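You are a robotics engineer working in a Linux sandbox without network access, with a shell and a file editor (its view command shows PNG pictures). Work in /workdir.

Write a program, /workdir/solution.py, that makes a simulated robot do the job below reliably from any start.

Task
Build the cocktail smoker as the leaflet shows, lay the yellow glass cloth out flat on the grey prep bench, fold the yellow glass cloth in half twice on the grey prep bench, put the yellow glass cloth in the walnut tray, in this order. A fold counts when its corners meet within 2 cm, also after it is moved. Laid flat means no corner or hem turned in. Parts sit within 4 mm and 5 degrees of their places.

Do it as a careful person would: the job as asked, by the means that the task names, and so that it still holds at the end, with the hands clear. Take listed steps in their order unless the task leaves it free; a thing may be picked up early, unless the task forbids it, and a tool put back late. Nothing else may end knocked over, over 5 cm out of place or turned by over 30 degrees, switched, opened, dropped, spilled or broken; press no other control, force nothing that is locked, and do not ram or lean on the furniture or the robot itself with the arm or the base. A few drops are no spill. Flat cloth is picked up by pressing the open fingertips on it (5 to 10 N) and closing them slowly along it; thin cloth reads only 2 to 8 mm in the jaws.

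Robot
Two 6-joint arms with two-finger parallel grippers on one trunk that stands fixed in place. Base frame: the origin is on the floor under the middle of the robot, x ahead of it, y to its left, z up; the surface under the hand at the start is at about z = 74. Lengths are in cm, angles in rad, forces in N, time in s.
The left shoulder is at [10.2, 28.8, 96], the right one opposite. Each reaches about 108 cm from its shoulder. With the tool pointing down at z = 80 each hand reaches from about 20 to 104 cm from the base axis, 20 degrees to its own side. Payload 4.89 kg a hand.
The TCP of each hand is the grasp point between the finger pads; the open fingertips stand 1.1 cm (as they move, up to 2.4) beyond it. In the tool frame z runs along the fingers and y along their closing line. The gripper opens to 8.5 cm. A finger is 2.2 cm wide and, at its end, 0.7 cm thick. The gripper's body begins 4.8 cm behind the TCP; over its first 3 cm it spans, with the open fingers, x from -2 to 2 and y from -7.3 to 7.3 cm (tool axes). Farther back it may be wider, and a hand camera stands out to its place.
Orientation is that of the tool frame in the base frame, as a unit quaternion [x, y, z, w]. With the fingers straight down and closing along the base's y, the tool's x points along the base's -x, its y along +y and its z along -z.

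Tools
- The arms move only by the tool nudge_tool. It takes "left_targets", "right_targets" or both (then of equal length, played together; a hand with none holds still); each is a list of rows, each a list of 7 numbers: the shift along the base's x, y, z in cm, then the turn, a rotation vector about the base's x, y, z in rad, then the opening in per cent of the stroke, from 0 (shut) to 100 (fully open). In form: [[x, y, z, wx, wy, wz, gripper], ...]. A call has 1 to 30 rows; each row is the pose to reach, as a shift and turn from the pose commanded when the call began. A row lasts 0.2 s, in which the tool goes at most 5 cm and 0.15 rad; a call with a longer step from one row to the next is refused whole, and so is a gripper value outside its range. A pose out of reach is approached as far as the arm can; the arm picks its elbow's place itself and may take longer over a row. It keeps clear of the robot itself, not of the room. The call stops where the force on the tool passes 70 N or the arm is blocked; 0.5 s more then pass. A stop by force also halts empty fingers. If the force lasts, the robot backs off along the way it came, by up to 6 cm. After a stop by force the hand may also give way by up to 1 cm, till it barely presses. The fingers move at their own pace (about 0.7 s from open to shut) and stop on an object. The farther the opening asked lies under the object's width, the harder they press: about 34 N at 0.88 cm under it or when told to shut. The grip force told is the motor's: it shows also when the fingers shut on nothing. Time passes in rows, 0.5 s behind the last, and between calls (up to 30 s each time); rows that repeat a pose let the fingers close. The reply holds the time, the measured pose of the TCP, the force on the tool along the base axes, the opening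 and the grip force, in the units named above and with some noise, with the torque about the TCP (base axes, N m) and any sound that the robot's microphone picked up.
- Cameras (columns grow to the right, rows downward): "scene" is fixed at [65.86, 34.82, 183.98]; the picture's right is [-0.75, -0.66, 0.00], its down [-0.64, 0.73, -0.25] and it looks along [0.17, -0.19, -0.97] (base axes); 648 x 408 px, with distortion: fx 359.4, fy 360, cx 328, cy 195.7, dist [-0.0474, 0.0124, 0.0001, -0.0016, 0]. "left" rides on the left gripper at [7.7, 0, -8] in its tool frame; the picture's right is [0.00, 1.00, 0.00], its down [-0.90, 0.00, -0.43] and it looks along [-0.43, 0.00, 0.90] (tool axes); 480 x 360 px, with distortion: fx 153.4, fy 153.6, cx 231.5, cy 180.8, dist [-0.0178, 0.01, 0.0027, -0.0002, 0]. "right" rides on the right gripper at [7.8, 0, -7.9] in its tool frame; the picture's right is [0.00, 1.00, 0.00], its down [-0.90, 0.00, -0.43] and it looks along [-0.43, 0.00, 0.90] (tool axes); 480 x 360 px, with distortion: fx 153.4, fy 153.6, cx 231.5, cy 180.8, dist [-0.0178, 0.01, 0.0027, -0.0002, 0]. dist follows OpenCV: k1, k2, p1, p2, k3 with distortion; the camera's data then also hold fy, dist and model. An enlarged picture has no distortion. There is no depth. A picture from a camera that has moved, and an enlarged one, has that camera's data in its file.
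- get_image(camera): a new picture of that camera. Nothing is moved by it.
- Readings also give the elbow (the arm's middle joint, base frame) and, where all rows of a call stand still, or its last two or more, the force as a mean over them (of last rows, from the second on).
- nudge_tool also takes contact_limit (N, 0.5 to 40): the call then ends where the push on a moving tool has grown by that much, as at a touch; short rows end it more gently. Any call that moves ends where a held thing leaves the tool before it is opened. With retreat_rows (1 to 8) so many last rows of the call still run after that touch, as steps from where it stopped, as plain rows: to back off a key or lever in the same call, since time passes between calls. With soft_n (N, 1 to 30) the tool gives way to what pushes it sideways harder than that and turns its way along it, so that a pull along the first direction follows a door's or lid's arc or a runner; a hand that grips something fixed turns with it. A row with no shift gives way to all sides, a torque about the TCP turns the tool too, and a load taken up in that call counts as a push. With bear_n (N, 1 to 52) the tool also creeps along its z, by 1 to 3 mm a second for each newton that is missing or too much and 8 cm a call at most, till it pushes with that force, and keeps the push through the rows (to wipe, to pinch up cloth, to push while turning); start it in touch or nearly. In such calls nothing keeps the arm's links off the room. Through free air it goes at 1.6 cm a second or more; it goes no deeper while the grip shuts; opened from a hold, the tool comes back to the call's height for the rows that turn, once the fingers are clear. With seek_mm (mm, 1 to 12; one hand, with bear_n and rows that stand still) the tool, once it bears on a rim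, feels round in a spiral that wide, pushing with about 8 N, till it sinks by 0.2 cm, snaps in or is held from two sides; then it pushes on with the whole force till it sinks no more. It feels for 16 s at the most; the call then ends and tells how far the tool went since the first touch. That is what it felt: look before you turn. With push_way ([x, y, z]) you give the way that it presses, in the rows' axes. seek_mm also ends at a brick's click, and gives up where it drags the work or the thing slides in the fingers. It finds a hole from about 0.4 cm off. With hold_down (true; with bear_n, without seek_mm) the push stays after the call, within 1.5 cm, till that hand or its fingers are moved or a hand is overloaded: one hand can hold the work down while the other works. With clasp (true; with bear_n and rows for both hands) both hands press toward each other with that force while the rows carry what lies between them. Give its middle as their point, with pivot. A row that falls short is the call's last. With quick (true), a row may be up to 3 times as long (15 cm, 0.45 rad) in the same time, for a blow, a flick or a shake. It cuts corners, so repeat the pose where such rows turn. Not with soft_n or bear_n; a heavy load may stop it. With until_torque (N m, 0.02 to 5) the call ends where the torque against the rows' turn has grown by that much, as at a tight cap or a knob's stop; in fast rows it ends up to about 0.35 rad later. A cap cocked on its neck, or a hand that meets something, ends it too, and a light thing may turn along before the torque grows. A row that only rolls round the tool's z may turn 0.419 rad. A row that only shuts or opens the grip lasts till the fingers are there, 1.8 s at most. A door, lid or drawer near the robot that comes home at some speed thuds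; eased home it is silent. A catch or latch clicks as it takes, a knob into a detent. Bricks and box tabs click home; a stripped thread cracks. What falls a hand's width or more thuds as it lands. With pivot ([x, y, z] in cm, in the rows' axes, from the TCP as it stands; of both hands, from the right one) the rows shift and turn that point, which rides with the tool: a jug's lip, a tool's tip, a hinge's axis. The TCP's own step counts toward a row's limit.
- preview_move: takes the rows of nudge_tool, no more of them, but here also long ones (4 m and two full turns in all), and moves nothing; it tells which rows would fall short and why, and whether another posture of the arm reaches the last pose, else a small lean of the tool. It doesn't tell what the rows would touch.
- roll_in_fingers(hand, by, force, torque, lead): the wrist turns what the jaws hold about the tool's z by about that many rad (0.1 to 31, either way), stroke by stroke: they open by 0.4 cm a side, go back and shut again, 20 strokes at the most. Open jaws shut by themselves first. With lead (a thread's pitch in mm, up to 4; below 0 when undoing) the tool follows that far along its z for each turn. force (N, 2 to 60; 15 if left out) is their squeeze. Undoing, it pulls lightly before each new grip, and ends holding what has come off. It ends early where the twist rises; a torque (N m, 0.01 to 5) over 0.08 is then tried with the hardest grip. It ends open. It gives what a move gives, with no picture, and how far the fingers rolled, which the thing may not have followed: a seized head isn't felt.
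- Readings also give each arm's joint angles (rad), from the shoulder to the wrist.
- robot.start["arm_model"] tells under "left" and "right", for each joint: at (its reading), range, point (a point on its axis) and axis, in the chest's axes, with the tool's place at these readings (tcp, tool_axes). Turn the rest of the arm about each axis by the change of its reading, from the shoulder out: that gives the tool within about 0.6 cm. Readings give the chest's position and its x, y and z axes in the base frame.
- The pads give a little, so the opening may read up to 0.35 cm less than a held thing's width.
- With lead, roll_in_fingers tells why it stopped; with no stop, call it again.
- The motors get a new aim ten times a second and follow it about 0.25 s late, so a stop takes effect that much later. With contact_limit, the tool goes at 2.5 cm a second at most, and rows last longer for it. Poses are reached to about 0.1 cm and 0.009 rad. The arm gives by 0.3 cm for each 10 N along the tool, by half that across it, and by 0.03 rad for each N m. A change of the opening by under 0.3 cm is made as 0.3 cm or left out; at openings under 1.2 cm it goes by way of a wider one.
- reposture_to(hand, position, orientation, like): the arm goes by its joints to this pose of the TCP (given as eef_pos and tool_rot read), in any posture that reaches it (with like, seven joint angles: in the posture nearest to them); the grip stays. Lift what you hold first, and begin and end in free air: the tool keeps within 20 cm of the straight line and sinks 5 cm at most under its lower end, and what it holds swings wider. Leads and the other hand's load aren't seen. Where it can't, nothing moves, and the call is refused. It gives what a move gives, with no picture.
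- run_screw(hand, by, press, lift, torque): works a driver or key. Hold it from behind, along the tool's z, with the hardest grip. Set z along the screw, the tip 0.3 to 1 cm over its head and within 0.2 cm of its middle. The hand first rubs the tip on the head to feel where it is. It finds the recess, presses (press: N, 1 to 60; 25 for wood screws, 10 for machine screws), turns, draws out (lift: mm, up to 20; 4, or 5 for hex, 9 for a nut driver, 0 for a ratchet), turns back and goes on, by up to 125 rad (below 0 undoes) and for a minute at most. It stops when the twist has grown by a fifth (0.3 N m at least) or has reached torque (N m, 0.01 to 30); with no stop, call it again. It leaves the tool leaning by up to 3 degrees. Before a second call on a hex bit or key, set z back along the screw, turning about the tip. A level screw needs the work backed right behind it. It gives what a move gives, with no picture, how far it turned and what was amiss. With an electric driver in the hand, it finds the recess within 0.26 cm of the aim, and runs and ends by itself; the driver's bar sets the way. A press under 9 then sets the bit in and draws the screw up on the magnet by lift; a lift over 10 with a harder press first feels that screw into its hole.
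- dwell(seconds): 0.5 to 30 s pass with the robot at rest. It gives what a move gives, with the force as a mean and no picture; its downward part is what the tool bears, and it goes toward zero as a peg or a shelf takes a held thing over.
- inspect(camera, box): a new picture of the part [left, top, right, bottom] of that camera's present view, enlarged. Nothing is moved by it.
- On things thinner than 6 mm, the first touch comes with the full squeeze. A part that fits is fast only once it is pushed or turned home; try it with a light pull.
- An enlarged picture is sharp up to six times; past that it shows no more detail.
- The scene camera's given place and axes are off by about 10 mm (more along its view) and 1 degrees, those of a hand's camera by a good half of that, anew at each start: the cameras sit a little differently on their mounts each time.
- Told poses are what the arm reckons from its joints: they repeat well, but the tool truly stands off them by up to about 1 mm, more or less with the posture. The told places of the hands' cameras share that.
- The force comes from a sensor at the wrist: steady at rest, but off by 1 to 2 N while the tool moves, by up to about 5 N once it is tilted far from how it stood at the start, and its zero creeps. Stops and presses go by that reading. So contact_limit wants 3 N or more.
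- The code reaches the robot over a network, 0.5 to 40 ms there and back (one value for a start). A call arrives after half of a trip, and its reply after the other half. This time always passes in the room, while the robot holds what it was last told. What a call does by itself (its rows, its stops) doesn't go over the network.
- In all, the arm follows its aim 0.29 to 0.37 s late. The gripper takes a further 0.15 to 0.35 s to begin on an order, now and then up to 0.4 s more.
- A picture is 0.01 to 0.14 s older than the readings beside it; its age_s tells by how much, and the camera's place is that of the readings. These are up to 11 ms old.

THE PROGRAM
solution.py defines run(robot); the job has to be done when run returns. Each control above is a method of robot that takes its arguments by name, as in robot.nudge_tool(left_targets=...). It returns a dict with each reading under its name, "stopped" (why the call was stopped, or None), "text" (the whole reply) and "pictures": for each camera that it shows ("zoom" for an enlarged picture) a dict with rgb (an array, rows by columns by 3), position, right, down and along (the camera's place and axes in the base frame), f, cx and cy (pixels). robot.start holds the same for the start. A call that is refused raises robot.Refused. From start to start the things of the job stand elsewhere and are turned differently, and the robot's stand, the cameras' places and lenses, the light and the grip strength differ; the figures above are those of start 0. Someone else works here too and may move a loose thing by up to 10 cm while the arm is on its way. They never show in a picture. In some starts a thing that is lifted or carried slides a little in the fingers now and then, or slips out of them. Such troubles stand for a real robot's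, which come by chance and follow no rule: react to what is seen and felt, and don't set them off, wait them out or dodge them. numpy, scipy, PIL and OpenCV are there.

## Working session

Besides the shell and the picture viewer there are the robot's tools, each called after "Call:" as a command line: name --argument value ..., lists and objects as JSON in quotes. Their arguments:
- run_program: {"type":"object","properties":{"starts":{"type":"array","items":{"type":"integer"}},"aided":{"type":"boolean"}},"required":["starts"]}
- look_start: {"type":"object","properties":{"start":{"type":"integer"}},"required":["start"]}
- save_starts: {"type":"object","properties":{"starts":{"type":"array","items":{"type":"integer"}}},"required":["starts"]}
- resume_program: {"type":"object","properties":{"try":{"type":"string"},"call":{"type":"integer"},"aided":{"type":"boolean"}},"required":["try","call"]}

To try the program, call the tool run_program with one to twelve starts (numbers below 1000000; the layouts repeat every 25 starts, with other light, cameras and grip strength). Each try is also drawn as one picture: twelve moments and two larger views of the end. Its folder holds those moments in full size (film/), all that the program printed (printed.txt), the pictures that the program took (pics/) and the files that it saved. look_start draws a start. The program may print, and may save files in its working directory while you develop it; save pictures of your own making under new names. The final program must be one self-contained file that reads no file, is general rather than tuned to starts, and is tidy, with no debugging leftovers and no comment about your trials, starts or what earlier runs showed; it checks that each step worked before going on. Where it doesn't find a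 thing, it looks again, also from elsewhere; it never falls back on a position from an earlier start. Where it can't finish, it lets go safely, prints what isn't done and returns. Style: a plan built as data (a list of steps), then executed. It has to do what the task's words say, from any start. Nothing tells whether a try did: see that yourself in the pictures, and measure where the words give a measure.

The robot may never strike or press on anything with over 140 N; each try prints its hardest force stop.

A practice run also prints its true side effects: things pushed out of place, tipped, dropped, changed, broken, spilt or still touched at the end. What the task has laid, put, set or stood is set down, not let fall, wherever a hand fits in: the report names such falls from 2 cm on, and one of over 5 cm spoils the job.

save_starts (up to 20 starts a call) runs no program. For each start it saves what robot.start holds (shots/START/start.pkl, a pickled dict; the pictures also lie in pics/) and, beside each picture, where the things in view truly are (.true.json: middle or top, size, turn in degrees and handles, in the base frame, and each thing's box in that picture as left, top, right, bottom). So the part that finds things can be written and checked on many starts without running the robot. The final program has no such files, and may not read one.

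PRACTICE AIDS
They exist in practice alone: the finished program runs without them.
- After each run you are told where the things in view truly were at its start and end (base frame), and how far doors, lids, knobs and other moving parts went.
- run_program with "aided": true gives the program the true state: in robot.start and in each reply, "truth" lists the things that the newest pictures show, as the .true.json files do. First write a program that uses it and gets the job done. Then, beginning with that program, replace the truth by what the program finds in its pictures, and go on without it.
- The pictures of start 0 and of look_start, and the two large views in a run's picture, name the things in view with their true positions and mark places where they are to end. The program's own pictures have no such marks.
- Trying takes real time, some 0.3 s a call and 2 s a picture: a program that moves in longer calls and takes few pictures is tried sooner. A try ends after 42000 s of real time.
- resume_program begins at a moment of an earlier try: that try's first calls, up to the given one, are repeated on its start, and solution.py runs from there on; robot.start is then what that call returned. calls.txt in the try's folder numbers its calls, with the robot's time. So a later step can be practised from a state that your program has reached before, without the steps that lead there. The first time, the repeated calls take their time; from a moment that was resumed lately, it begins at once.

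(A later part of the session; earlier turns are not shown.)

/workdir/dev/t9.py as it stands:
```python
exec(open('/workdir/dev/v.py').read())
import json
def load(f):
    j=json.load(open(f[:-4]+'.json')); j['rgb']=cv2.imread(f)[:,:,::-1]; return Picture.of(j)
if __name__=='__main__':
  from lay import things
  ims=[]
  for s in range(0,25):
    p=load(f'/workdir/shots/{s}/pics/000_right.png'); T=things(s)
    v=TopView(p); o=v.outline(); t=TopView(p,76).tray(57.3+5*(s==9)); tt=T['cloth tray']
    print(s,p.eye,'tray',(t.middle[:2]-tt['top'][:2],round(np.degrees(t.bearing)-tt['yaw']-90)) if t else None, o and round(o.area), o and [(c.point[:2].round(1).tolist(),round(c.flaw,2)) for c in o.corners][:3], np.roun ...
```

```bash
cd /workdir; cat src/e_smoker.py; cat dev/dbg.py dev/dbg2.py dev/r4.py dev/r11.py dev/r1.py dev/b.sh dev/sum.sh
```

```text
# ---------------------------------------------------------------- building the smoker

@dataclass(frozen=True)
class Fitting:
    """How a part goes onto its base: its foot's height over the base's foot when seated, the width
    and height at which the jaws hold it, and how far the fingertips pass that place."""
    part: Part
    base: Part
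    seat: float
    width: float
    grip_height: float
    depth: float


SLATE_RADIUS, SLATE_THICKNESS = 8.5, 1.4
OVERVIEWS = (Aim(vec(82, 34, 105)), Aim(vec(84, 54, 105)), Aim(vec(82, 22, 104), 1.2), Aim(vec(82, 56, 104), -1.2))
RING_VIEWS = ((24, 0, 0.1, -0.2, 0), (20, -1.5, 0.35, 0.05, 0.25), (20, 1.5, 0.35, 0.05, -0.25),
              (20, 0, 0.7, 0.17, 0), (30, 0, 0, 0, 0))


def hand_shape(opening):
    """The hand as balls (x, y, z, radius) in the tool frame."""
    half, tip = opening / 2, finger_length(opening)
    finger = [(x, half + 0.35, z, 0.4) for x in (-0.8, 0, 0.8) for z in (tip - 0.4, tip - 1.6)]
    finger += [(0, half + 1.0, -2, 1.3), (0, half + 1.6, -4.2, 1.6), (0, 5.3, -6.5, 2.2), (0, 1.8, -6.8, 2.2)]
    body = [(0, 0, -11, 4.5), (0, 0, -17, 5), (4.5, 0, -9.5, 2.5), (7.7, 0, -9, 2.8)]
    return np.array(finger + [(x, -y, z, r) for x, y, z, r in finger] + body)


def distance_to_cylinder(points, pose, radius, height):
    z = (points - pose.foot) @ pose.axis
    r = norm(points - pose.foot - z[:, None] * pose.axis)
    return np.hypot((r - radius).clip(0), (np.abs(z - height / 2) - height / 2).clip(0))


class Smoker:
    """Stacks the smoker's parts on the slate with the left hand."""

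    def __init__(self, arms):
        self.arms = arms
        self.poses = {}

    # Seeing

    def overviews(self, aims):
        pictures = []
        for aim in aims:
            self.arms.travel(LEFT, aim)
            pictures.append(self.arms.overview(LEFT))
        return pictures

    def survey(self):
        """Finds the slate, trues the camera's mount on its ring and notes where the other parts are."""
        for aims in (OVERVIEWS[:2], OVERVIEWS[2:], OVERVIEWS[:2]):
            pictures = self.overviews(aims)
            if any(self.true_camera(ring) for ring in search(RING, pictures)[:2]):
                pictures = [picture.mounted(self.arms.mount[LEFT]) for picture in pictures]
                for part in (GLASS, TOP, CUP, LID):
                    for pose in search(part, pictures)[:1]:
                        self.poses[part] = pose
                return
        raise Trouble("the slate wasn't found")

    def true_camera(self, ring):
        pictures, rings = [], []
        point = at_height(ring.foot, BENCH + SLATE_THICKNESS + RING.height)
        for view in RING_VIEWS:
            self.arms.travel(LEFT, self.arms.viewpoint(LEFT, point, *view), BENCH + 13)
            pictures.append(self.arms.close_up(LEFT, point, 6))
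            rings += search(RING, pictures[-1:])[:1]
            if len(rings) < len(pictures) or rings[-1].support < RING.proof:
                return False
        error, ring, disagreement = mount_error(pictures, rings)
        if disagreement < 0.12:
            self.arms.mount[LEFT], self.poses[RING] = error, ring
        return disagreement < 0.12

    def floor_under(self, pose):
        """The height below which a part with this pose is hidden by the parts that it sits in."""
        return max([0] + [other.at(part.height)[2] - 0.3 for part, other in self.poses.items()
                          if norm(level(other.foot - pose.foot)) < 1.5 and other.foot[2] < pose.foot[2] - 1])

    def examine(self, part, guess):
        """The part's pose from two close views of where it is thought to be, or None if it isn't there."""
        middle = guess.at(part.height / 2)
        pictures = []
        for side in (0.7, -0.7) if self.arms.aim[LEFT].yaw > 0 else (-0.7, 0.7):
            aim = self.arms.viewpoint(LEFT, middle, 23 + part.height / 2, side, 0.35, 0.05)
            self.arms.travel(LEFT, within_reach(LEFT, aim.raised_to(self.clear_height())), self.clear_height())
            pictures.append(self.arms.close_up(LEFT, middle, part.radius + part.height / 4 + 1.5))
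        axes = [guess.axis] + (attitudes(part) if part is not RING else [])
        floor = self.floor_under(guess)
        pose = best_fit(part, pictures, [Pose(middle - axis * part.height / 2, axis) for axis in axes], floor)
        if pose.tilt < 0.07:
            upright = Pose(pose.at(part.height / 2) - UP * part.height / 2, UP)
            pose = fit(part, pictures, upright, FINE[1:], False, floor)
        return pose if pose.support > part.proof else None

    def locate(self, part):
        """Looks where the part was last, then over the whole bench, then over it from elsewhere."""
        for aims in ((), OVERVIEWS[:2], OVERVIEWS[2:], OVERVIEWS[:2]):
            guesses = search(part, self.overviews(aims))[:3] if aims else [self.poses[part]] if part in self.poses else []
            for guess in guesses:
                pose = self.examine(part, guess)
                if pose:
                    self.poses[part] = pose
                    return pose
            self.poses.pop(part, None)
        raise Trouble(f"the {part.name} wasn't found")

    def stays(self, part):
        """Whether one more picture from where the hand stands shows the part where it was."""
        known = self.poses[part]
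        picture = self.arms.close_up(LEFT, known.at(part.height / 2), part.radius + part.height / 4 + 1)
        seen = fit(part, [picture], known, (0.2, *FINE), False, self.floor_under(known))
        return seen.support > 0.75 * part.proof and norm(level(seen.foot - known.foot)) < 0.25

    # Planning

    def clear_height(self):
        """The TCP's height at which the hand, with what it holds, passes over all the parts."""
        tops = [max(pose.at(part.height)[2], BENCH + 8.5) for part, pose in self.poses.items()]
        return max(tops + [BENCH + 8.5]) + (4.5 if self.arms.opening[LEFT] > 8 else 9)

    def clearance(self, aim, opening, part):
        """The gap between the hand and the other parts, the bench, and whatever stands behind the parts."""
        shape = hand_shape(opening)
        points = aim.point(shape[:, :3])
        gaps = [distance_to_cylinder(points, pose, other.radius, other.height)
                for other, pose in self.poses.items() if other is not part]
        slate = Pose(self.poses[RING].at(-SLATE_THICKNESS), UP)
        gaps += [distance_to_cylinder(points, slate, SLATE_RADIUS, SLATE_THICKNESS) + 0.8,
                 points[:, 2] - BENCH + 0.8, max(100, self.poses[part].foot[0] + 7) - points[:, 0]]
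        return (np.array(gaps) - shape[:, 3]).min()

    def plan_grasp(self, fitting, pose):
        """The aim that holds the part across its axis, as nearly along it as reach and neighbours allow."""
        opening = min(STROKE, fitting.width + 2)
        across = unit(np.cross(pose.axis, heading(bearing(pose.axis) + 1e-3) if pose.tilt < 0.5 else UP))
        choices = []
        for spin in np.arange(24) * np.pi / 12:
            closing = turn(spin * pose.axis) @ across
            for skew in np.arange(-10, 11) * 0.14:
                fingers = turn(skew * closing) @ -pose.axis
                tcp = pose.at(fitting.grip_height) + (fitting.depth - finger_length(fitting.width)) * fingers
                aim = Aim.of(tcp, np.column_stack([np.cross(closing, fingers), closing, fingers]))
                if abs(aim.yaw) > 2.4 or norm(aim.lean) > 0.7 or abs(closing[2]) > 0.15:
                    continue
                if min(spare_reach(LEFT, aim), spare_reach(LEFT, aim.moved(-5 * fingers))) < 0.5:
                    continue
                gap = self.clearance(aim, opening, fitting.part)
                cost = 3 * abs(skew) + 1.5 * norm(aim.lean) + 8 * norm(aim.lean) ** 3 + 0.3 * abs(aim.yaw)
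                if gap > 0:
                    choices.append((cost + 4 * abs(closing[2]) + 2 * max(0, 1.5 - gap) ** 2, aim))
        if not choices:
            raise Trouble(f"the {fitting.part.name} lies where the hand can't take it")
        return min(choices, key=lambda choice: choice[0])[1], opening

    def seat_of(self, fitting):
        return self.poses[fitting.base].at(fitting.seat)

    def plan_placing(self, fitting, held):
        """The aim that seats the part upright; held is its pose in the tool frame."""
        now = self.arms.aim[LEFT]
        upright = turn(swing(now.axes @ held.axis, UP)) @ now.axes
        choices = []
        for spin in np.arange(-12, 12) * np.pi / 12:
            axes = turn(spin * UP) @ upright
            aim = Aim.of(self.seat_of(fitting) - axes @ held.foot, axes)
            if abs(aim.yaw) < 2.6 and spare_reach(LEFT, aim.moved(5 * UP)) > 2:
                choices.append((0.2 * abs(aim.yaw - now.yaw) + 0.25 * abs(aim.yaw) - 3 * axes[0, 2], aim))
        if not choices:
            raise Trouble(f"the {fitting.part.name} can't be turned upright over its place")
        return min(choices, key=lambda choice: choice[0])[1]

    # Handling

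    def holds(self, fitting):
        return abs(self.arms.opening[LEFT] - fitting.width) < 0.45

    def let_go(self, opening):
        """Opens the jaws and draws the fingers back from between the parts."""
        arms = self.arms
        arms.jaws(opening, LEFT)
        away = unit(UP - arms.aim[LEFT].axes[:, 2])
        arms.move(LEFT, within_reach(LEFT, arms.aim[LEFT].moved(6 * away), spare=0.2), pace=2)
        arms.jaws(STROKE, LEFT)

    def pick(self, fitting, pose):
        """Takes the part; gives its pose in the tool frame, or None if it wasn't got."""
        arms, part = self.arms, fitting.part
        aim, opening = self.plan_grasp(fitting, pose)
        back = -aim.axes[:, 2]
        arms.travel(LEFT, aim.moved(5 * back), self.clear_height())
        arms.jaws(opening, LEFT)
        if self.stays(part) and arms.feel(LEFT, aim, 0.5) < 0.8 and self.stays(part):
            if norm(aim.tcp - arms.aim[LEFT].tcp) > 0.25:
                arms.move(LEFT, arms.aim[LEFT].moved(0.3 * back))
            arms.jaws(0, LEFT)
            if self.holds(fitting):
                aim = arms.aim[LEFT]
                foot, axis = (pose.foot - aim.tcp) @ aim.axes, pose.axis @ aim.axes
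                return Pose(foot * [1, 0, 1], unit(axis * [1, 0, 1]))
        self.let_go(opening)
        return None

    def place(self, fitting, held):
        """Carries the part to its base and lowers it till it bears there. Ends early if it slips out."""
        arms, part, base = self.arms, fitting.part, fitting.base
        mouth = base.height - fitting.seat
        others = [pose.at(other.height)[2] for other, pose in self.poses.items() if other is not part]
        height = max(others) + 2 + norm(held.foot)
        arms.move(LEFT, arms.aim[LEFT].moved(1.5 * UP), pace=0.8, rest=0)
        for attempt in range(4):
            aim = self.plan_placing(fitting, held)
            if self.holds(fitting):
                arms.travel(LEFT, aim.moved((mouth + 2.5) * UP + 7 * heading(aim.yaw)), height, pace=3)
            if not self.holds(fitting):
                return
            if norm(aim.lean) < 0.5 and not self.stays(base):
                self.locate(base)
                continue
            arms.move(LEFT, aim.moved((mouth + 2.5) * UP), aim.moved((mouth + 1.2) * UP), pace=2, rest=2)
            if not self.holds(fitting):
                return
            arms.move(LEFT, aim.moved((mouth + 0.8) * UP), rest=2)
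            short = arms.feel(LEFT, aim.moved(-0.4 * UP), 0.2) - 0.4
            if short < 0.6 * mouth or attempt == 3:
                break
            arms.move(LEFT, aim.moved((mouth + 2.5) * UP), pace=1)
        self.poses[part] = Pose(self.seat_of(fitting), UP)
        self.let_go(fitting.width + 1.6)

    def is_seated(self, fitting, pose):
        offset = pose.foot - self.seat_of(fitting)
        return norm(offset[:2]) < 0.35 and abs(offset[2]) < 0.3 and pose.tilt < 0.07

    def add(self, fitting):
        """Puts a part on its base, and again till it is seen to sit there."""
        for _ in range(7):
            pose = self.locate(fitting.part)
            if self.is_seated(fitting, pose):
                return
            held = self.pick(fitting, pose)
            if held:
                self.place(fitting, held)
                self.arms.jaws(STROKE, LEFT)
        raise Trouble(f"the {fitting.part.name} doesn't sit on the {fitting.base.name}")



import time, traceback, pickle
np.set_printoptions(precision=2, suppress=True, linewidth=170)
class Spy:
    def __init__(s, robot):
        s.robot=robot; s.start=robot.start; s.Refused=robot.Refused; s.truth={}; s.t0=time.time(); s.time=0; s.n=0; s.last=None; s.see(robot.start)
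        s.log=open('log.txt','w')
    def see(s,r):
        for x in r.get('truth') or []: s.truth[x['name']]=x
        s.time=r.get('time',s.time); s.last=r
        return r
    def __getattr__(s,name):
        def f(**kw):
            r=s.see(getattr(s.robot,name)(**kw))
            if name not in('get_image','inspect','preview_move'): s.n+=1
            if r.get('stopped') and 'as much as was asked' not in r['stopped']: log('   STOP',r['stopped'][:150])
            if 'sound' in r or 'thud' in r.get('text',''): log('   SOUND',[l for l in r['text'].split('\n') if 'sound' in l or 'thud' in l])
            return r
        return f
SPY=None
def log(*a): print(f"[{SPY.time:4.0f} #{SPY.n}]",*a,file=SPY.log,flush=True)
TRUE={'glass':'small rocks glass','oak top':'oak smoker top','burner cup':'steel burner cup','lid':'dark smoker lid',"slate's ring":'serving slate'}
def note(tag,part,pose,*more):
    x=SPY.truth.get(TRUE[part.name]); m=pose.at(part.height/2)
    t=f" err {m-np.array(x['centre'])} tilt {x['tilt']}" if x and tag!='lowered' else ''
    log(f"{tag:8s}{part.name:12s} {m} t{np.degrees(pose.tilt):.0f} s{pose.support:.2f}{t}",*[np.round(v,2) for v in more])
FITS=(Fitting(GLASS,RING,0,5.72,5.0,1.2),Fitting(TOP,GLASS,6.7,4.2,3.2,0.95),Fitting(CUP,TOP,2.6,3.15,2.15,0.85),Fitting(LID,CUP,1.6,4.47,1.2,0.8))
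def stack_errors():
    t=SPY.truth; b=np.array(t['serving slate']['centre'])
    return ' '.join(f"{np.array(t[TRUE[f.part.name]]['centre'])-b}/{t[TRUE[f.part.name]]['tilt']}" for f in FITS)
import os
START=int(os.getcwd().split('start')[-1]); NPIC=[0]
def corners_true():
    c=SPY.truth['yellow glass cloth']; return np.array(c['own_corners']),c['lies_open']
def gaps():
    C,_=corners_true(); return [round(float(norm(C[i]-C[j])),1) for i,j in ((0,1),(2,3),(0,3),(1,2),(0,2),(1,3))]
def trace(tag,*a):
    if tag in('pinched','lifted','turned','laid','eased','packet'):
        SPY.get_image(camera='scene'); C,o=corners_true(); a=(*a,C.tolist(),o)
    log(tag,*[np.round(x,2) if isinstance(x,(float,np.ndarray)) else x for x in a])
def show(v):
    o=v.outline
    C,op=corners_true()
    if o is None: return log('no outline')
    log(f'look area {o.area:.0f} box {o.box.middle[:2]} {o.box.bearing:.2f} {o.box.size}',[(c.point[:2].round(1).tolist(),round(float(c.flaw),2)) for c in v.corners[:4]],'TRUE',C.tolist(),op,gaps())

import json
P=json.load(open('/workdir/dev/par.json'))
def R4():
    SPY.get_image(camera='scene'); return rel([(1,0),(2,0),(3,0)])+' '+str(gaps())
def hook(cls,name,after=None,before=None):
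    f=getattr(cls,name)
    def g(self,*a,**k):
        if before: before(self,*a,**k)
        try: r=f(self,*a,**k)
        except (Rumpled,Trouble) as e: log('RAISE',name,repr(e)); raise
        if after: after(self,r,*a,**k)
        return r
    setattr(cls,name,g)
def cshow(s,r,*a,**k):
    o=r.outline
    if o is None: return log('look: no outline')
    t=(corners_true()[0].tolist(),corners_true()[1]) if 'yellow glass cloth' in SPY.truth else ''
    log(f'look area {o.area:.0f} box {o.box.middle[:2]} {o.box.bearing:.2f} {o.box.size} m{o.misfit:.2f}',[(c.point[:2].round(1).tolist(),round(float(c.flaw),1)) for c in r.corners[:4]],'TRUE',t)
hook(Cloth,'view_from',cshow)
hook(Cloth,'choose_place',lambda s,r,*a:log('PLACE',s.edge,s.room,s.place.middle))
hook(Cloth,'take_corner',lambda s,r,h,c:log('PINCH',h,s.arms.opening[h],s.arms.aim[h].tcp))
hook(Cloth,'spread',lambda s,r:log('SPREAD'))
hook(Cloth,'put_down',before=lambda s:log('PUTDOWN',s.arms.opening))
def quality(s):
    o=s.view.outline; t=''
    if AIDED():
        C,op=corners_true(); d=[norm(C[i]-C[j]) for i,j in ((0,1),(2,3),(0,3),(1,2),(0,2),(1,3))]
        t=f"{np.round(np.array(d)-[39.5,39.5,27.3,27.3,48,48],1)} z{(C[:,2]-74.1).round(1)}"
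    return f"{o.area:.0f} m{o.misfit:.2f} {t}"
hook(Cloth,'turn_over',lambda s,r:log('TURNED',quality(s)))
hook(Cloth,'shove',before=lambda s,b,m,spin,l:log('SHOVE',(m-b.middle)[:2],round(spin,2)))
hook(Cloth,'lay_flat',lambda s,r:log('FLAT',quality(s)))
hook(Cloth,'find_tray',lambda s,r:log('TRAY',r.middle[:2],round(r.bearing,2),*([SPY.truth['walnut tray']['centre'],SPY.truth['walnut tray']['yaw']+90] if 'walnut tray' in SPY.truth else [])))
AIDED=lambda:'yellow glass cloth' in SPY.truth
hook(Cloth,'take_by_faces',lambda s,r,aims,o:log('FACES',r,[s.arms.opening[h] for h in aims],R4() if AIDED() and P.get('verbose') else ''))
def folded(s,r,f):
    t=rel([(0,1),(3,2)] if f.lead else [(1,0),(2,0),(3,0)]) if AIDED() else ''
    log('FOLD',t,max(gaps()) if AIDED() and not f.lead else '',s.view.outline.box.size)
hook(Cloth,'fold',folded)
hook(Cloth,'put_away',lambda s,r:log('STOWED',*((rel([(1,0),(2,0),(3,0)]),max(gaps())) if AIDED() else ())))
_cn=TopView.corner_near
def cn(s,g,o):
    r=_cn(s,g,o); log('far',g[:2],r); return r
TopView.corner_near=cn
FOLDS=(FIRST_FOLD,SECOND_FOLD)

def begin(robot):
    global SPY
    robot=SPY=Spy(robot)
    arms=Arms(robot); smoker=Smoker(arms); cloth=Cloth(arms); f=f'/workdir/dev/state_{START}.pkl'
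    if robot.start['time']>1 and os.path.exists(f):
        arms.mount[LEFT],cloth.edge,cloth.room,cloth.stack,m=pickle.load(open(f,'rb')); cloth.place=Box(m,0,CLOTH); return cloth
    arms.travel(RIGHT,PARKED[RIGHT])
    robot.get_image(camera='scene'); slate=vec(*SPY.truth['serving slate']['centre'])
    smoker.true_camera(Pose(at_height(slate,75.4),UP))
    cloth.choose_place(slate)
    try: pickle.dump((arms.mount[LEFT],cloth.edge,cloth.room,cloth.stack,cloth.place.middle),open(f,'wb'))
    except Exception as e: log(e)
    return cloth
def rel(pairs):
    C,_=corners_true(); return ' '.join(str(np.round(C[i]-C[j],1)) for i,j in pairs)
def links(hand,aim):
    sg=SIDE[hand]; B=ARM_BASE[hand]; z=aim.axes[:,2]
    W3=aim.tcp-24.2*z; w=W3-B
    u=heading(bearing(w)+sg*np.arcsin(13.3/norm(w[:2]))); s=-sg*np.cross(UP,u)
    a5=unit(np.cross(z,np.cross(UP,u))); W2=W3-10*a5; W1=W2-13.3*s
    d=W1-B; r=min(norm(d),81.69); al=np.arctan2(d[2],d@u)+np.arccos((42.5**2+r*r-39.2**2)/(2*42.5*r))
    E=B+42.5*(np.cos(al)*u+np.sin(al)*UP)
    P=aim.point
    return {'upper':(B+13.8*s,E+13.8*s,5.4),'elbow':(E+16*s,E,6.2),'fore':(E+.7*s,W1+.7*s,4.2),'w1':(W1-2*s,W2,4.2),'w2':(W2-3*a5,W3,4.2),
            'w3':(W3-3*z,aim.tcp-11*z,4.2),'grip':(P(vec(0,-4.5,-7)),P(vec(0,4.5,-7)),2.5),'cam':(P(vec(0,0,-9)),P(vec(7.7,0,-9)),2.8),'fing':(P(vec(0,0,-5)),P(vec(0,0,1)),1.4)}
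T=np.linspace(0,1,25)[:,None]
def gap(aims):
    L,R=(links(h,aims[h]) for h in HANDS)
    return min((round(float(norm((a+T*(b-a))[:,None]-(c+T*(d-c))).min()-r-q),1),k,m) for k,(a,b,r) in L.items() for m,(c,d,q) in R.items())
def stackgap(aims,xy):
    out=[]
    for h in aims:
        for k,(a,b,r) in links(h,aims[h]).items():
            p=a+T*(b-a); out.append((round(float((distance_to_cylinder(p,Pose(vec(*xy,74),UP),4.8,14.4)-r).min()),1),h,k))
    return min(out)

_play=Arms.play
def play(self,rows,**o):
    n=max(map(len,rows.values())); g=[];k=[]
    sl=SPY.truth.get('serving slate')
    for i in list(range(0,n,2))+[n-1]:
        a={h:rows[h][i][0] if h in rows else self.aim[h] for h in HANDS}
        g.append(gap(a))
        if sl and CHECK[0]: k.append(stackgap(a,sl['centre'][:2]))
    if min(g)[0]<3.5: log('   ARMGAP',min(g))
    if k and min(k)[0]<3: log('   STACKGAP',min(k))
    return _play(self,rows,**o)
Arms.play=play
CHECK=[0]
def run(robot):
    try:
        cloth=begin(robot); CHECK[0]=1
        steps=[cloth.lay_flat,lambda:cloth.fold(FOLDS[0]),lambda:cloth.fold(FOLDS[1]),cloth.put_away]
        if P.get('first',0): cloth.look()
        for s in steps[P.get('first',0):P.get('last',4)]: s()
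    except Exception as e: print('TROUBLE',repr(e)); log(traceback.format_exc())

def run(robot):
    global SPY
    robot=SPY=Spy(robot)
    arms=Arms(robot); smoker=Smoker(arms)
    arms.travel(RIGHT,Aim(vec(58,-32,104)))
    try:
        smoker.survey(); log('mount',arms.mount[LEFT],'real',time.time()-SPY.t0)
        for f in FITS: smoker.add(f)
    except Trouble as e: print('TROUBLE',e)
    arms.travel(LEFT,Aim(vec(62,32,104)))
    robot.get_image(camera='scene')
    print('sim',SPY.time,'real',round(time.time()-SPY.t0),stack_errors())
#!/bin/bash
cat /workdir/src/[a-x]*.py /workdir/dev/dbg.py "$@" > /workdir/solution.py; python3 -m py_compile /workdir/solution.py
#!/bin/bash
for r in /workdir/runs/$1_*; do echo "== ${r##*/}"; grep -E "\] +(ARMGAP|STACKGAP|STOP|SOUND|RAISE|PLACE|PINCH|SPREAD|PUTDOWN|TURNED|SHOVE|FLAT|TRAY|FACES|FOLD|STOWED|SMOKER)|Error" $r/log.txt | sed -E 's/^\[ *([0-9]*) #[0-9]*\] *//; s/  +/ /g; s/\[ /[/g; s/^SLIDE.*/sl/; s/^(PINCH) (.)[a-z]* ([0-9.]+).*/p\2\3/' | cut -c1-${2:-100} | tr '\n' ';' ; echo; done
```

```bash
cd /workdir; dev/sum.sh 052 | sed 's/SHOVE[^;]*;/sh;/g' | cut -c1-1500; cat dev/tv.py
```

```text
== 052_start1
PLACE 56.849999999999916 [-4.75 32.75] [79.1 12.4 74. ];pr0.27;pl0.27;SPREAD;sh;FACES True [1.09, 0.17] ;TURNED 1085 m0.59 [0. -0.1 -0.2 0.3 0.5 -0.4] z[0. 0.1 0.4 0.4];sh;STOP stopped in row 2 (right hand): the force on the tool passed its limit at 85 N (the readings are;FACES True [6.19, 6.05] ;TURNED 1090 m0.51 [0.1 0.1 0.3 0.2 0.6 -0.1] z[0. 0. 0.1 0.1];FLAT 1090 m0.50 [0.1 0.1 0.3 0.2 0.6 -0.1] z[0. 0. 0.1 0.1];sh;FACES True [0.17, 0.2] ;FOLD [0.5 -0.5 -0.2] [0.4 -0.3 -1. ] [27.87 19.66];sh;STOP stopped in row 2 (right hand): the force on the tool passed its limit at 110 N (the readings ar;FACES True [5.92, 6.12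] ;FOLD [-0.2 0.7 -0.2] [0.9 1. -0.3] [0.6 0.7 -0.4] 1.4 [20.38 14.02];TRAY [77.1 -19.9] 0.16 [76.2, -19.1, 75.3] 10.0;sh;FACES True [0.48] ;STOWED [0.6 -0.2 -0.2] [0.9 -1.3 -0.4] [0.5 -1.2 -0.5] 1.6;
== 052_start10
PLACE 56.849999999999916 [-6.4 36.5] [79.1 10.75 74. ];pr0.28;pl0.28;SPREAD;sh;FACES True [0.21, 0.21] ;TURNED 1083 m0.63 [0. -0.1 -0.4 0.2 0.2 -0.4] z[0. 0. 0.6 0. ];sh;FACES True [0.17, 0.17] ;TURNED 1085 m0.50 [0. 0. 0.2 -0.1 0.4 -0.3] z[0. 0. 0. 0.2];FLAT 1085 m0.49 [0. 0. 0.2 -0.1 0.4 -0.3] z[0. 0. 0. 0.2];sh;FACES True [0.17, 0.21] ;FOLD [0.5 -0.7 -0.2] [0.2 -0.6 -0.3] [27.92 19.59];sh;FACES True [0.35, 0.24] ;FOLD [-0.1 0.5 -0.2] [0.3 0.2 -0.3] [-0.3 0. -0.5] 0.7 [20.3 13.93];TRAY [78. -21.1] -0.1 [77.9, -20.2, 75.3] -7.0;sh;FACES True [0.45] ;STOWED [0.4 -0.1 -0.4] [-0.2 -0.6 -0.5] [-0.6 -0.2 -0.5] 1.0;
== 052_start12
PLACE 56.849999999999916 [-23.2 21. ] [79.1 3.85 74. ];pr0.2;pl0.2;SPREAD;FLAT 1050 m0.88 [-0.1 -1.8 -0.3 -0.1 -0.4 -1.4] z[0. 0. 0. 0.];sh;FACES True [0.2, 0.16] ;FOLD [0.2 -0.6 -1. ] [0.5 -0.6 -1. ] [27.59 19.51];sh;STOP stopped in row 2 (right hand): the force on the tool passed its limit at 111 N (the readings ar;FACES True [6.0, 7.75] ;FOLD [-0.1 0.4 -0.1] [1.4 0.8 0. ] [0.8 0.2 -0.5] 1.6 [20.21 13.89];TRAY [77.4 -37.6] 0.1 [76.7, -36.6, 75.3] 5.0;sh;FACES True [0.48] ;STOWED [0.4 -0.1 -0.2] [0.9 -1.6 -0.1] [0. -1.3 -0.6] 1.8;
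== 052_start2
PLACE 56.999999999999915 [-14.27 28.7 ] [79.25 10. 74. ];pr0.21;pl0.32;SPREAD;sh;STOP stopped in row 8 (left hand): the force on the tool passed its limit at 71 N (the readings are ;STOP stopped in row 3 (right hand): the force on the tool passed its limit at 104 N (the readings ar;FACES False [1.99, 3.33] ;STOP stopped in row 2 (right hand): the force on the tool passed its limit at 109 N (the readings ar;FACES True [6.12, 8.25] ;TURNED 1084 m0.36 [0.2 0. 0.1 0.3 0.3 0.1] z[0. 0.4 0. 0. ];sh;STOP stopped in row 2 (right hand): the force on the tool passed its limit at 103 N (the readings ar;FACES True [6.23, 7.6] ;TURNED 1087 m0.37 [0.2 0.2 0.5 0.1 0.5 0.2] z[0. 0. 0.2 0. ];FLAT 1087 m0.37 [0.2 0.2 0.5 0.1 0.5 0.2] z[0. 0. 0.2 0. ];sh;STOP stopped in row 2 (right hand): the force on the tool passed its limit at 116 N (the readings ar;FACES True [6.08, 6.44] ;STOP stopped in row 3 (right hand): the force on the tool passed its limit at 103 N (the readings ar;FOLD [0.3 -0.6 -0.6] [0.2 -0.1 -0.1] [27.68 19.52];sh;STOP stopped in row 2 (right hand): the force on the tool passed its limit at 115 N (the readings ar;FACES True [6.08, 6.4] ;STOP stopped in row 3 (right hand): the force on the tool passed its limit at 90 N (the readings are;STOP stopped in row 4 (right hand): the force on the tool passed its limit at 89 N (the readings are;RAISE fold Rumpled();
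== 052_start20
PLACE 56.849999999999916 [-25.16 23.3 ] [79.1 6.15 74. ];pr0.25;pl0.25;SPREAD;sh;FACES True [0.22, 0.22] ;TURNED 1085 m0.59 [0.1 -0.1 -0.2 0.3 0.3 -0.2] z[0. 0. 0.4 0. ];sh;FACES True [0.22, 0.14] ;TURNED 1081 m0.52 [0.2 -0.3 -0.2 0.4 0.1 -0.1] z[0. 0. 0. 0.];FLAT 1081 m0.52 [0.2 -0.3 -0.2 0.4 0.1 -0.1] z[0. 0. 0. 0.];sh;FACES True [0.22, 0.22] ;FOLD [0.2 -0.2 -0.2] [0.1 -0.2 -0.7] [27.75 19.52];sh;STOP stopped in row 2 (right hand): the force on the tool passed its limit at 111 N (the readings ar;FACES True [6.05, 7.16] ;FOLD [-0.1 0.3 -0.2] [1.1 0.1 -0.1] [0.9 0. -0.7] 1.2 [20.26 13.72];TRAY [78.3 -39.4] 0.0 [78.0, -39.0, 75.3] 0.0;sh;FACES True [0.47] ;STOWED [0.2 -0.1 -0.1] [-0.1 -1.5 0.2] [-0.6 -1.7 -0.6] 1.9;
== 052_start5
PLACE 56.69999999999992 [-14.2 33.8] [78.95 10. 74. ];pr0.27;pl0.27;SPREAD;sh;FACES True [0.21, 0.21] ;TURNED 1080 m0.36 [0.1 -0.6 -0.2 0.6 0.1 -0.2] z[0. 0.1 0.3 1. ];sh;FACES True [0.21, 0.17] ;TURNED 1080 m0.58 [0.2 -0.2 0.3 0.2 0.4 -0.1] z[0. 0. 0. 0.1];FLAT 1079 m0.57 [0.2 -0.2 0.3 0.2 0.4 -0.1] z[0. 0. 0. 0.1];sh;FACES True [0.21, 0.21] ;FOLD [0.2 -0.6 -0.3] [0.6 -0.6 -0.7] [27.79 19.58];sh;FACES True [0.27, 0.27] ;FOLD [-0.1 0.3 -0.2] [-0.2 0.5 -0.4] [-0.9 -0.1 -0.6] 1.1 [20.3 14.01];TRAY [75. -30.1] -0.05 [74.5, -30.6, 75.3] -3.0;sh;FACES True [0.48] ;STOWED [0.2 -0.1 0. ] [0.1 -0.2 -0.2] [-0.7 0.2 -0.6] 1.1;
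== 052_start8
PLACE 56.849999999999916 [-16.15 27. ] [79.1 9.85 74. ];pr0.27;pl0.31;SPREAD;sh;FACES True [0.31, 0.2] ;TURNED 1089 m0.39 [0.1 -0.8 -0.1 0.1 -0.4 -0. ] z[0. 0. 1.5 0. ];sh;FACES True [0.2, 0.17] ;TURNED 1093 m0.38 [0. -0.2 0.1 0.3 0.1 -0. ] z[0. 0. 0. 0.];FLAT 1088 m0.41 [0. -0.2 0.1 0.3 0.1 -0. ] z[0. 0. 0. 0.];sh;FACES True [0.27, 0.17] ;FOLD [0.3 0. -0.2] [0.1 0.3 -0.7] [27.96 19.81];sh;STOP stopped in row 2 (right hand): the force on the tool passed its limit at 104 N (the readings ar;FACES True [5.95, 8.13] ;FOLD [0.2 0.5 -0.2] [1.3 0.3 -0.4] [1.6 0.3 -0.7] 1.8 [20.45 13.76];TRAY [77.7 -31. ] -0.1 [78.0, -30.0, 75.3] -7.0;sh;FACES True [0.44] ;STOWED [0.1 -0.2 -0.4] [-0.2 -1.8 -0.5] [-0.5 -2.2 -0.8] 2.4;
== 052_start9
PLACE 61.79999999999987 [-7.6 34.3] [84.05 10. 74. ];pr0.27;pl0.23;SPREAD;pr0.23;pl0.23;SPREAD;sh;sh;sh;sh;RAISE turn_over Rumpled();PUTDOWN {'left': 8.53, 'right': 8.53};sh;RAISE turn_over Rumpled();PUTDOWN {'left': 8.53, 'right': 8.48};pr0.23;pl0.27;SPREAD;pr0.21;pl0.36;SPREAD;pr0.23;pl0.27;SPREAD;pr0.27;pl0.4;SPREAD;pr0.32;STOP stopped in row 3 (left hand): the held thing left the tool; the commanded pose is now the measu;pl2.92;STACKGAP (2.5, 'left', 'fore');STACKGAP (2.2, 'left', 'fore');SPREAD;RAISE lay_flat Trouble("the cloth wasn't found");
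import os
exec(open('/workdir/dev/t9.py').read().split("if __name__")[0])
def top(f,half=float(os.environ.get("HALF",26)),scale=float(os.environ.get("SC",1)),mount=None):
    p=load(f); v=TopView(p); o=v.outline
    c=o.box.middle if o else vec(80,0,74); k=7*scale; n=int(2*half*k)
    g=np.dstack([*np.meshgrid(c[0]+half-np.arange(n)/k,c[1]+half-np.arange(n)/k,indexing='ij'),np.full((n,n),74.2)])
    im=np.ascontiguousarray(sample(p.rgb,p.pixels(g))[:,:,::-1])
    uv=lambda P:(int((c[1]+half-P[1])*k),int((c[0]+half-P[0])*k))
    if o:
        for P in o.rim[::2]: cv2.circle(im,uv(P),0,(0,0,255),-1)
        for q in v.corners[:5]:
            cv2.line(im,uv(q.point),uv(q.point+3*heading(q.inward)),(255,0,0),1); cv2.putText(im,f'{q.flaw:.2f}',uv(q.point),0,0.45,(255,255,255),1)
    return im
def looks(run):
    out=[]
    for f in sorted(glob.glob(f'/workdir/runs/{run}/pics/*_zoom.json')):
        j=json.load(open(f))
        if 200<j['f']<240 and j['position'][2]>105: out.append(f[:-5]+'.png')
    return out
if __name__=='__main__':
    fs=[]
    for a in sys.argv[2:]:
        r,*idx=a.split(':'); L=looks(r); fs+=[L[int(i)] for i in idx[0].split(',')] if idx else L
    mont([top(f) for f in fs],int(sys.argv[1]),'/workdir/view/a.png',labels=[f.split('/')[-3][4:]+' '+f.split('/')[-1][:3] for f in fs])
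```

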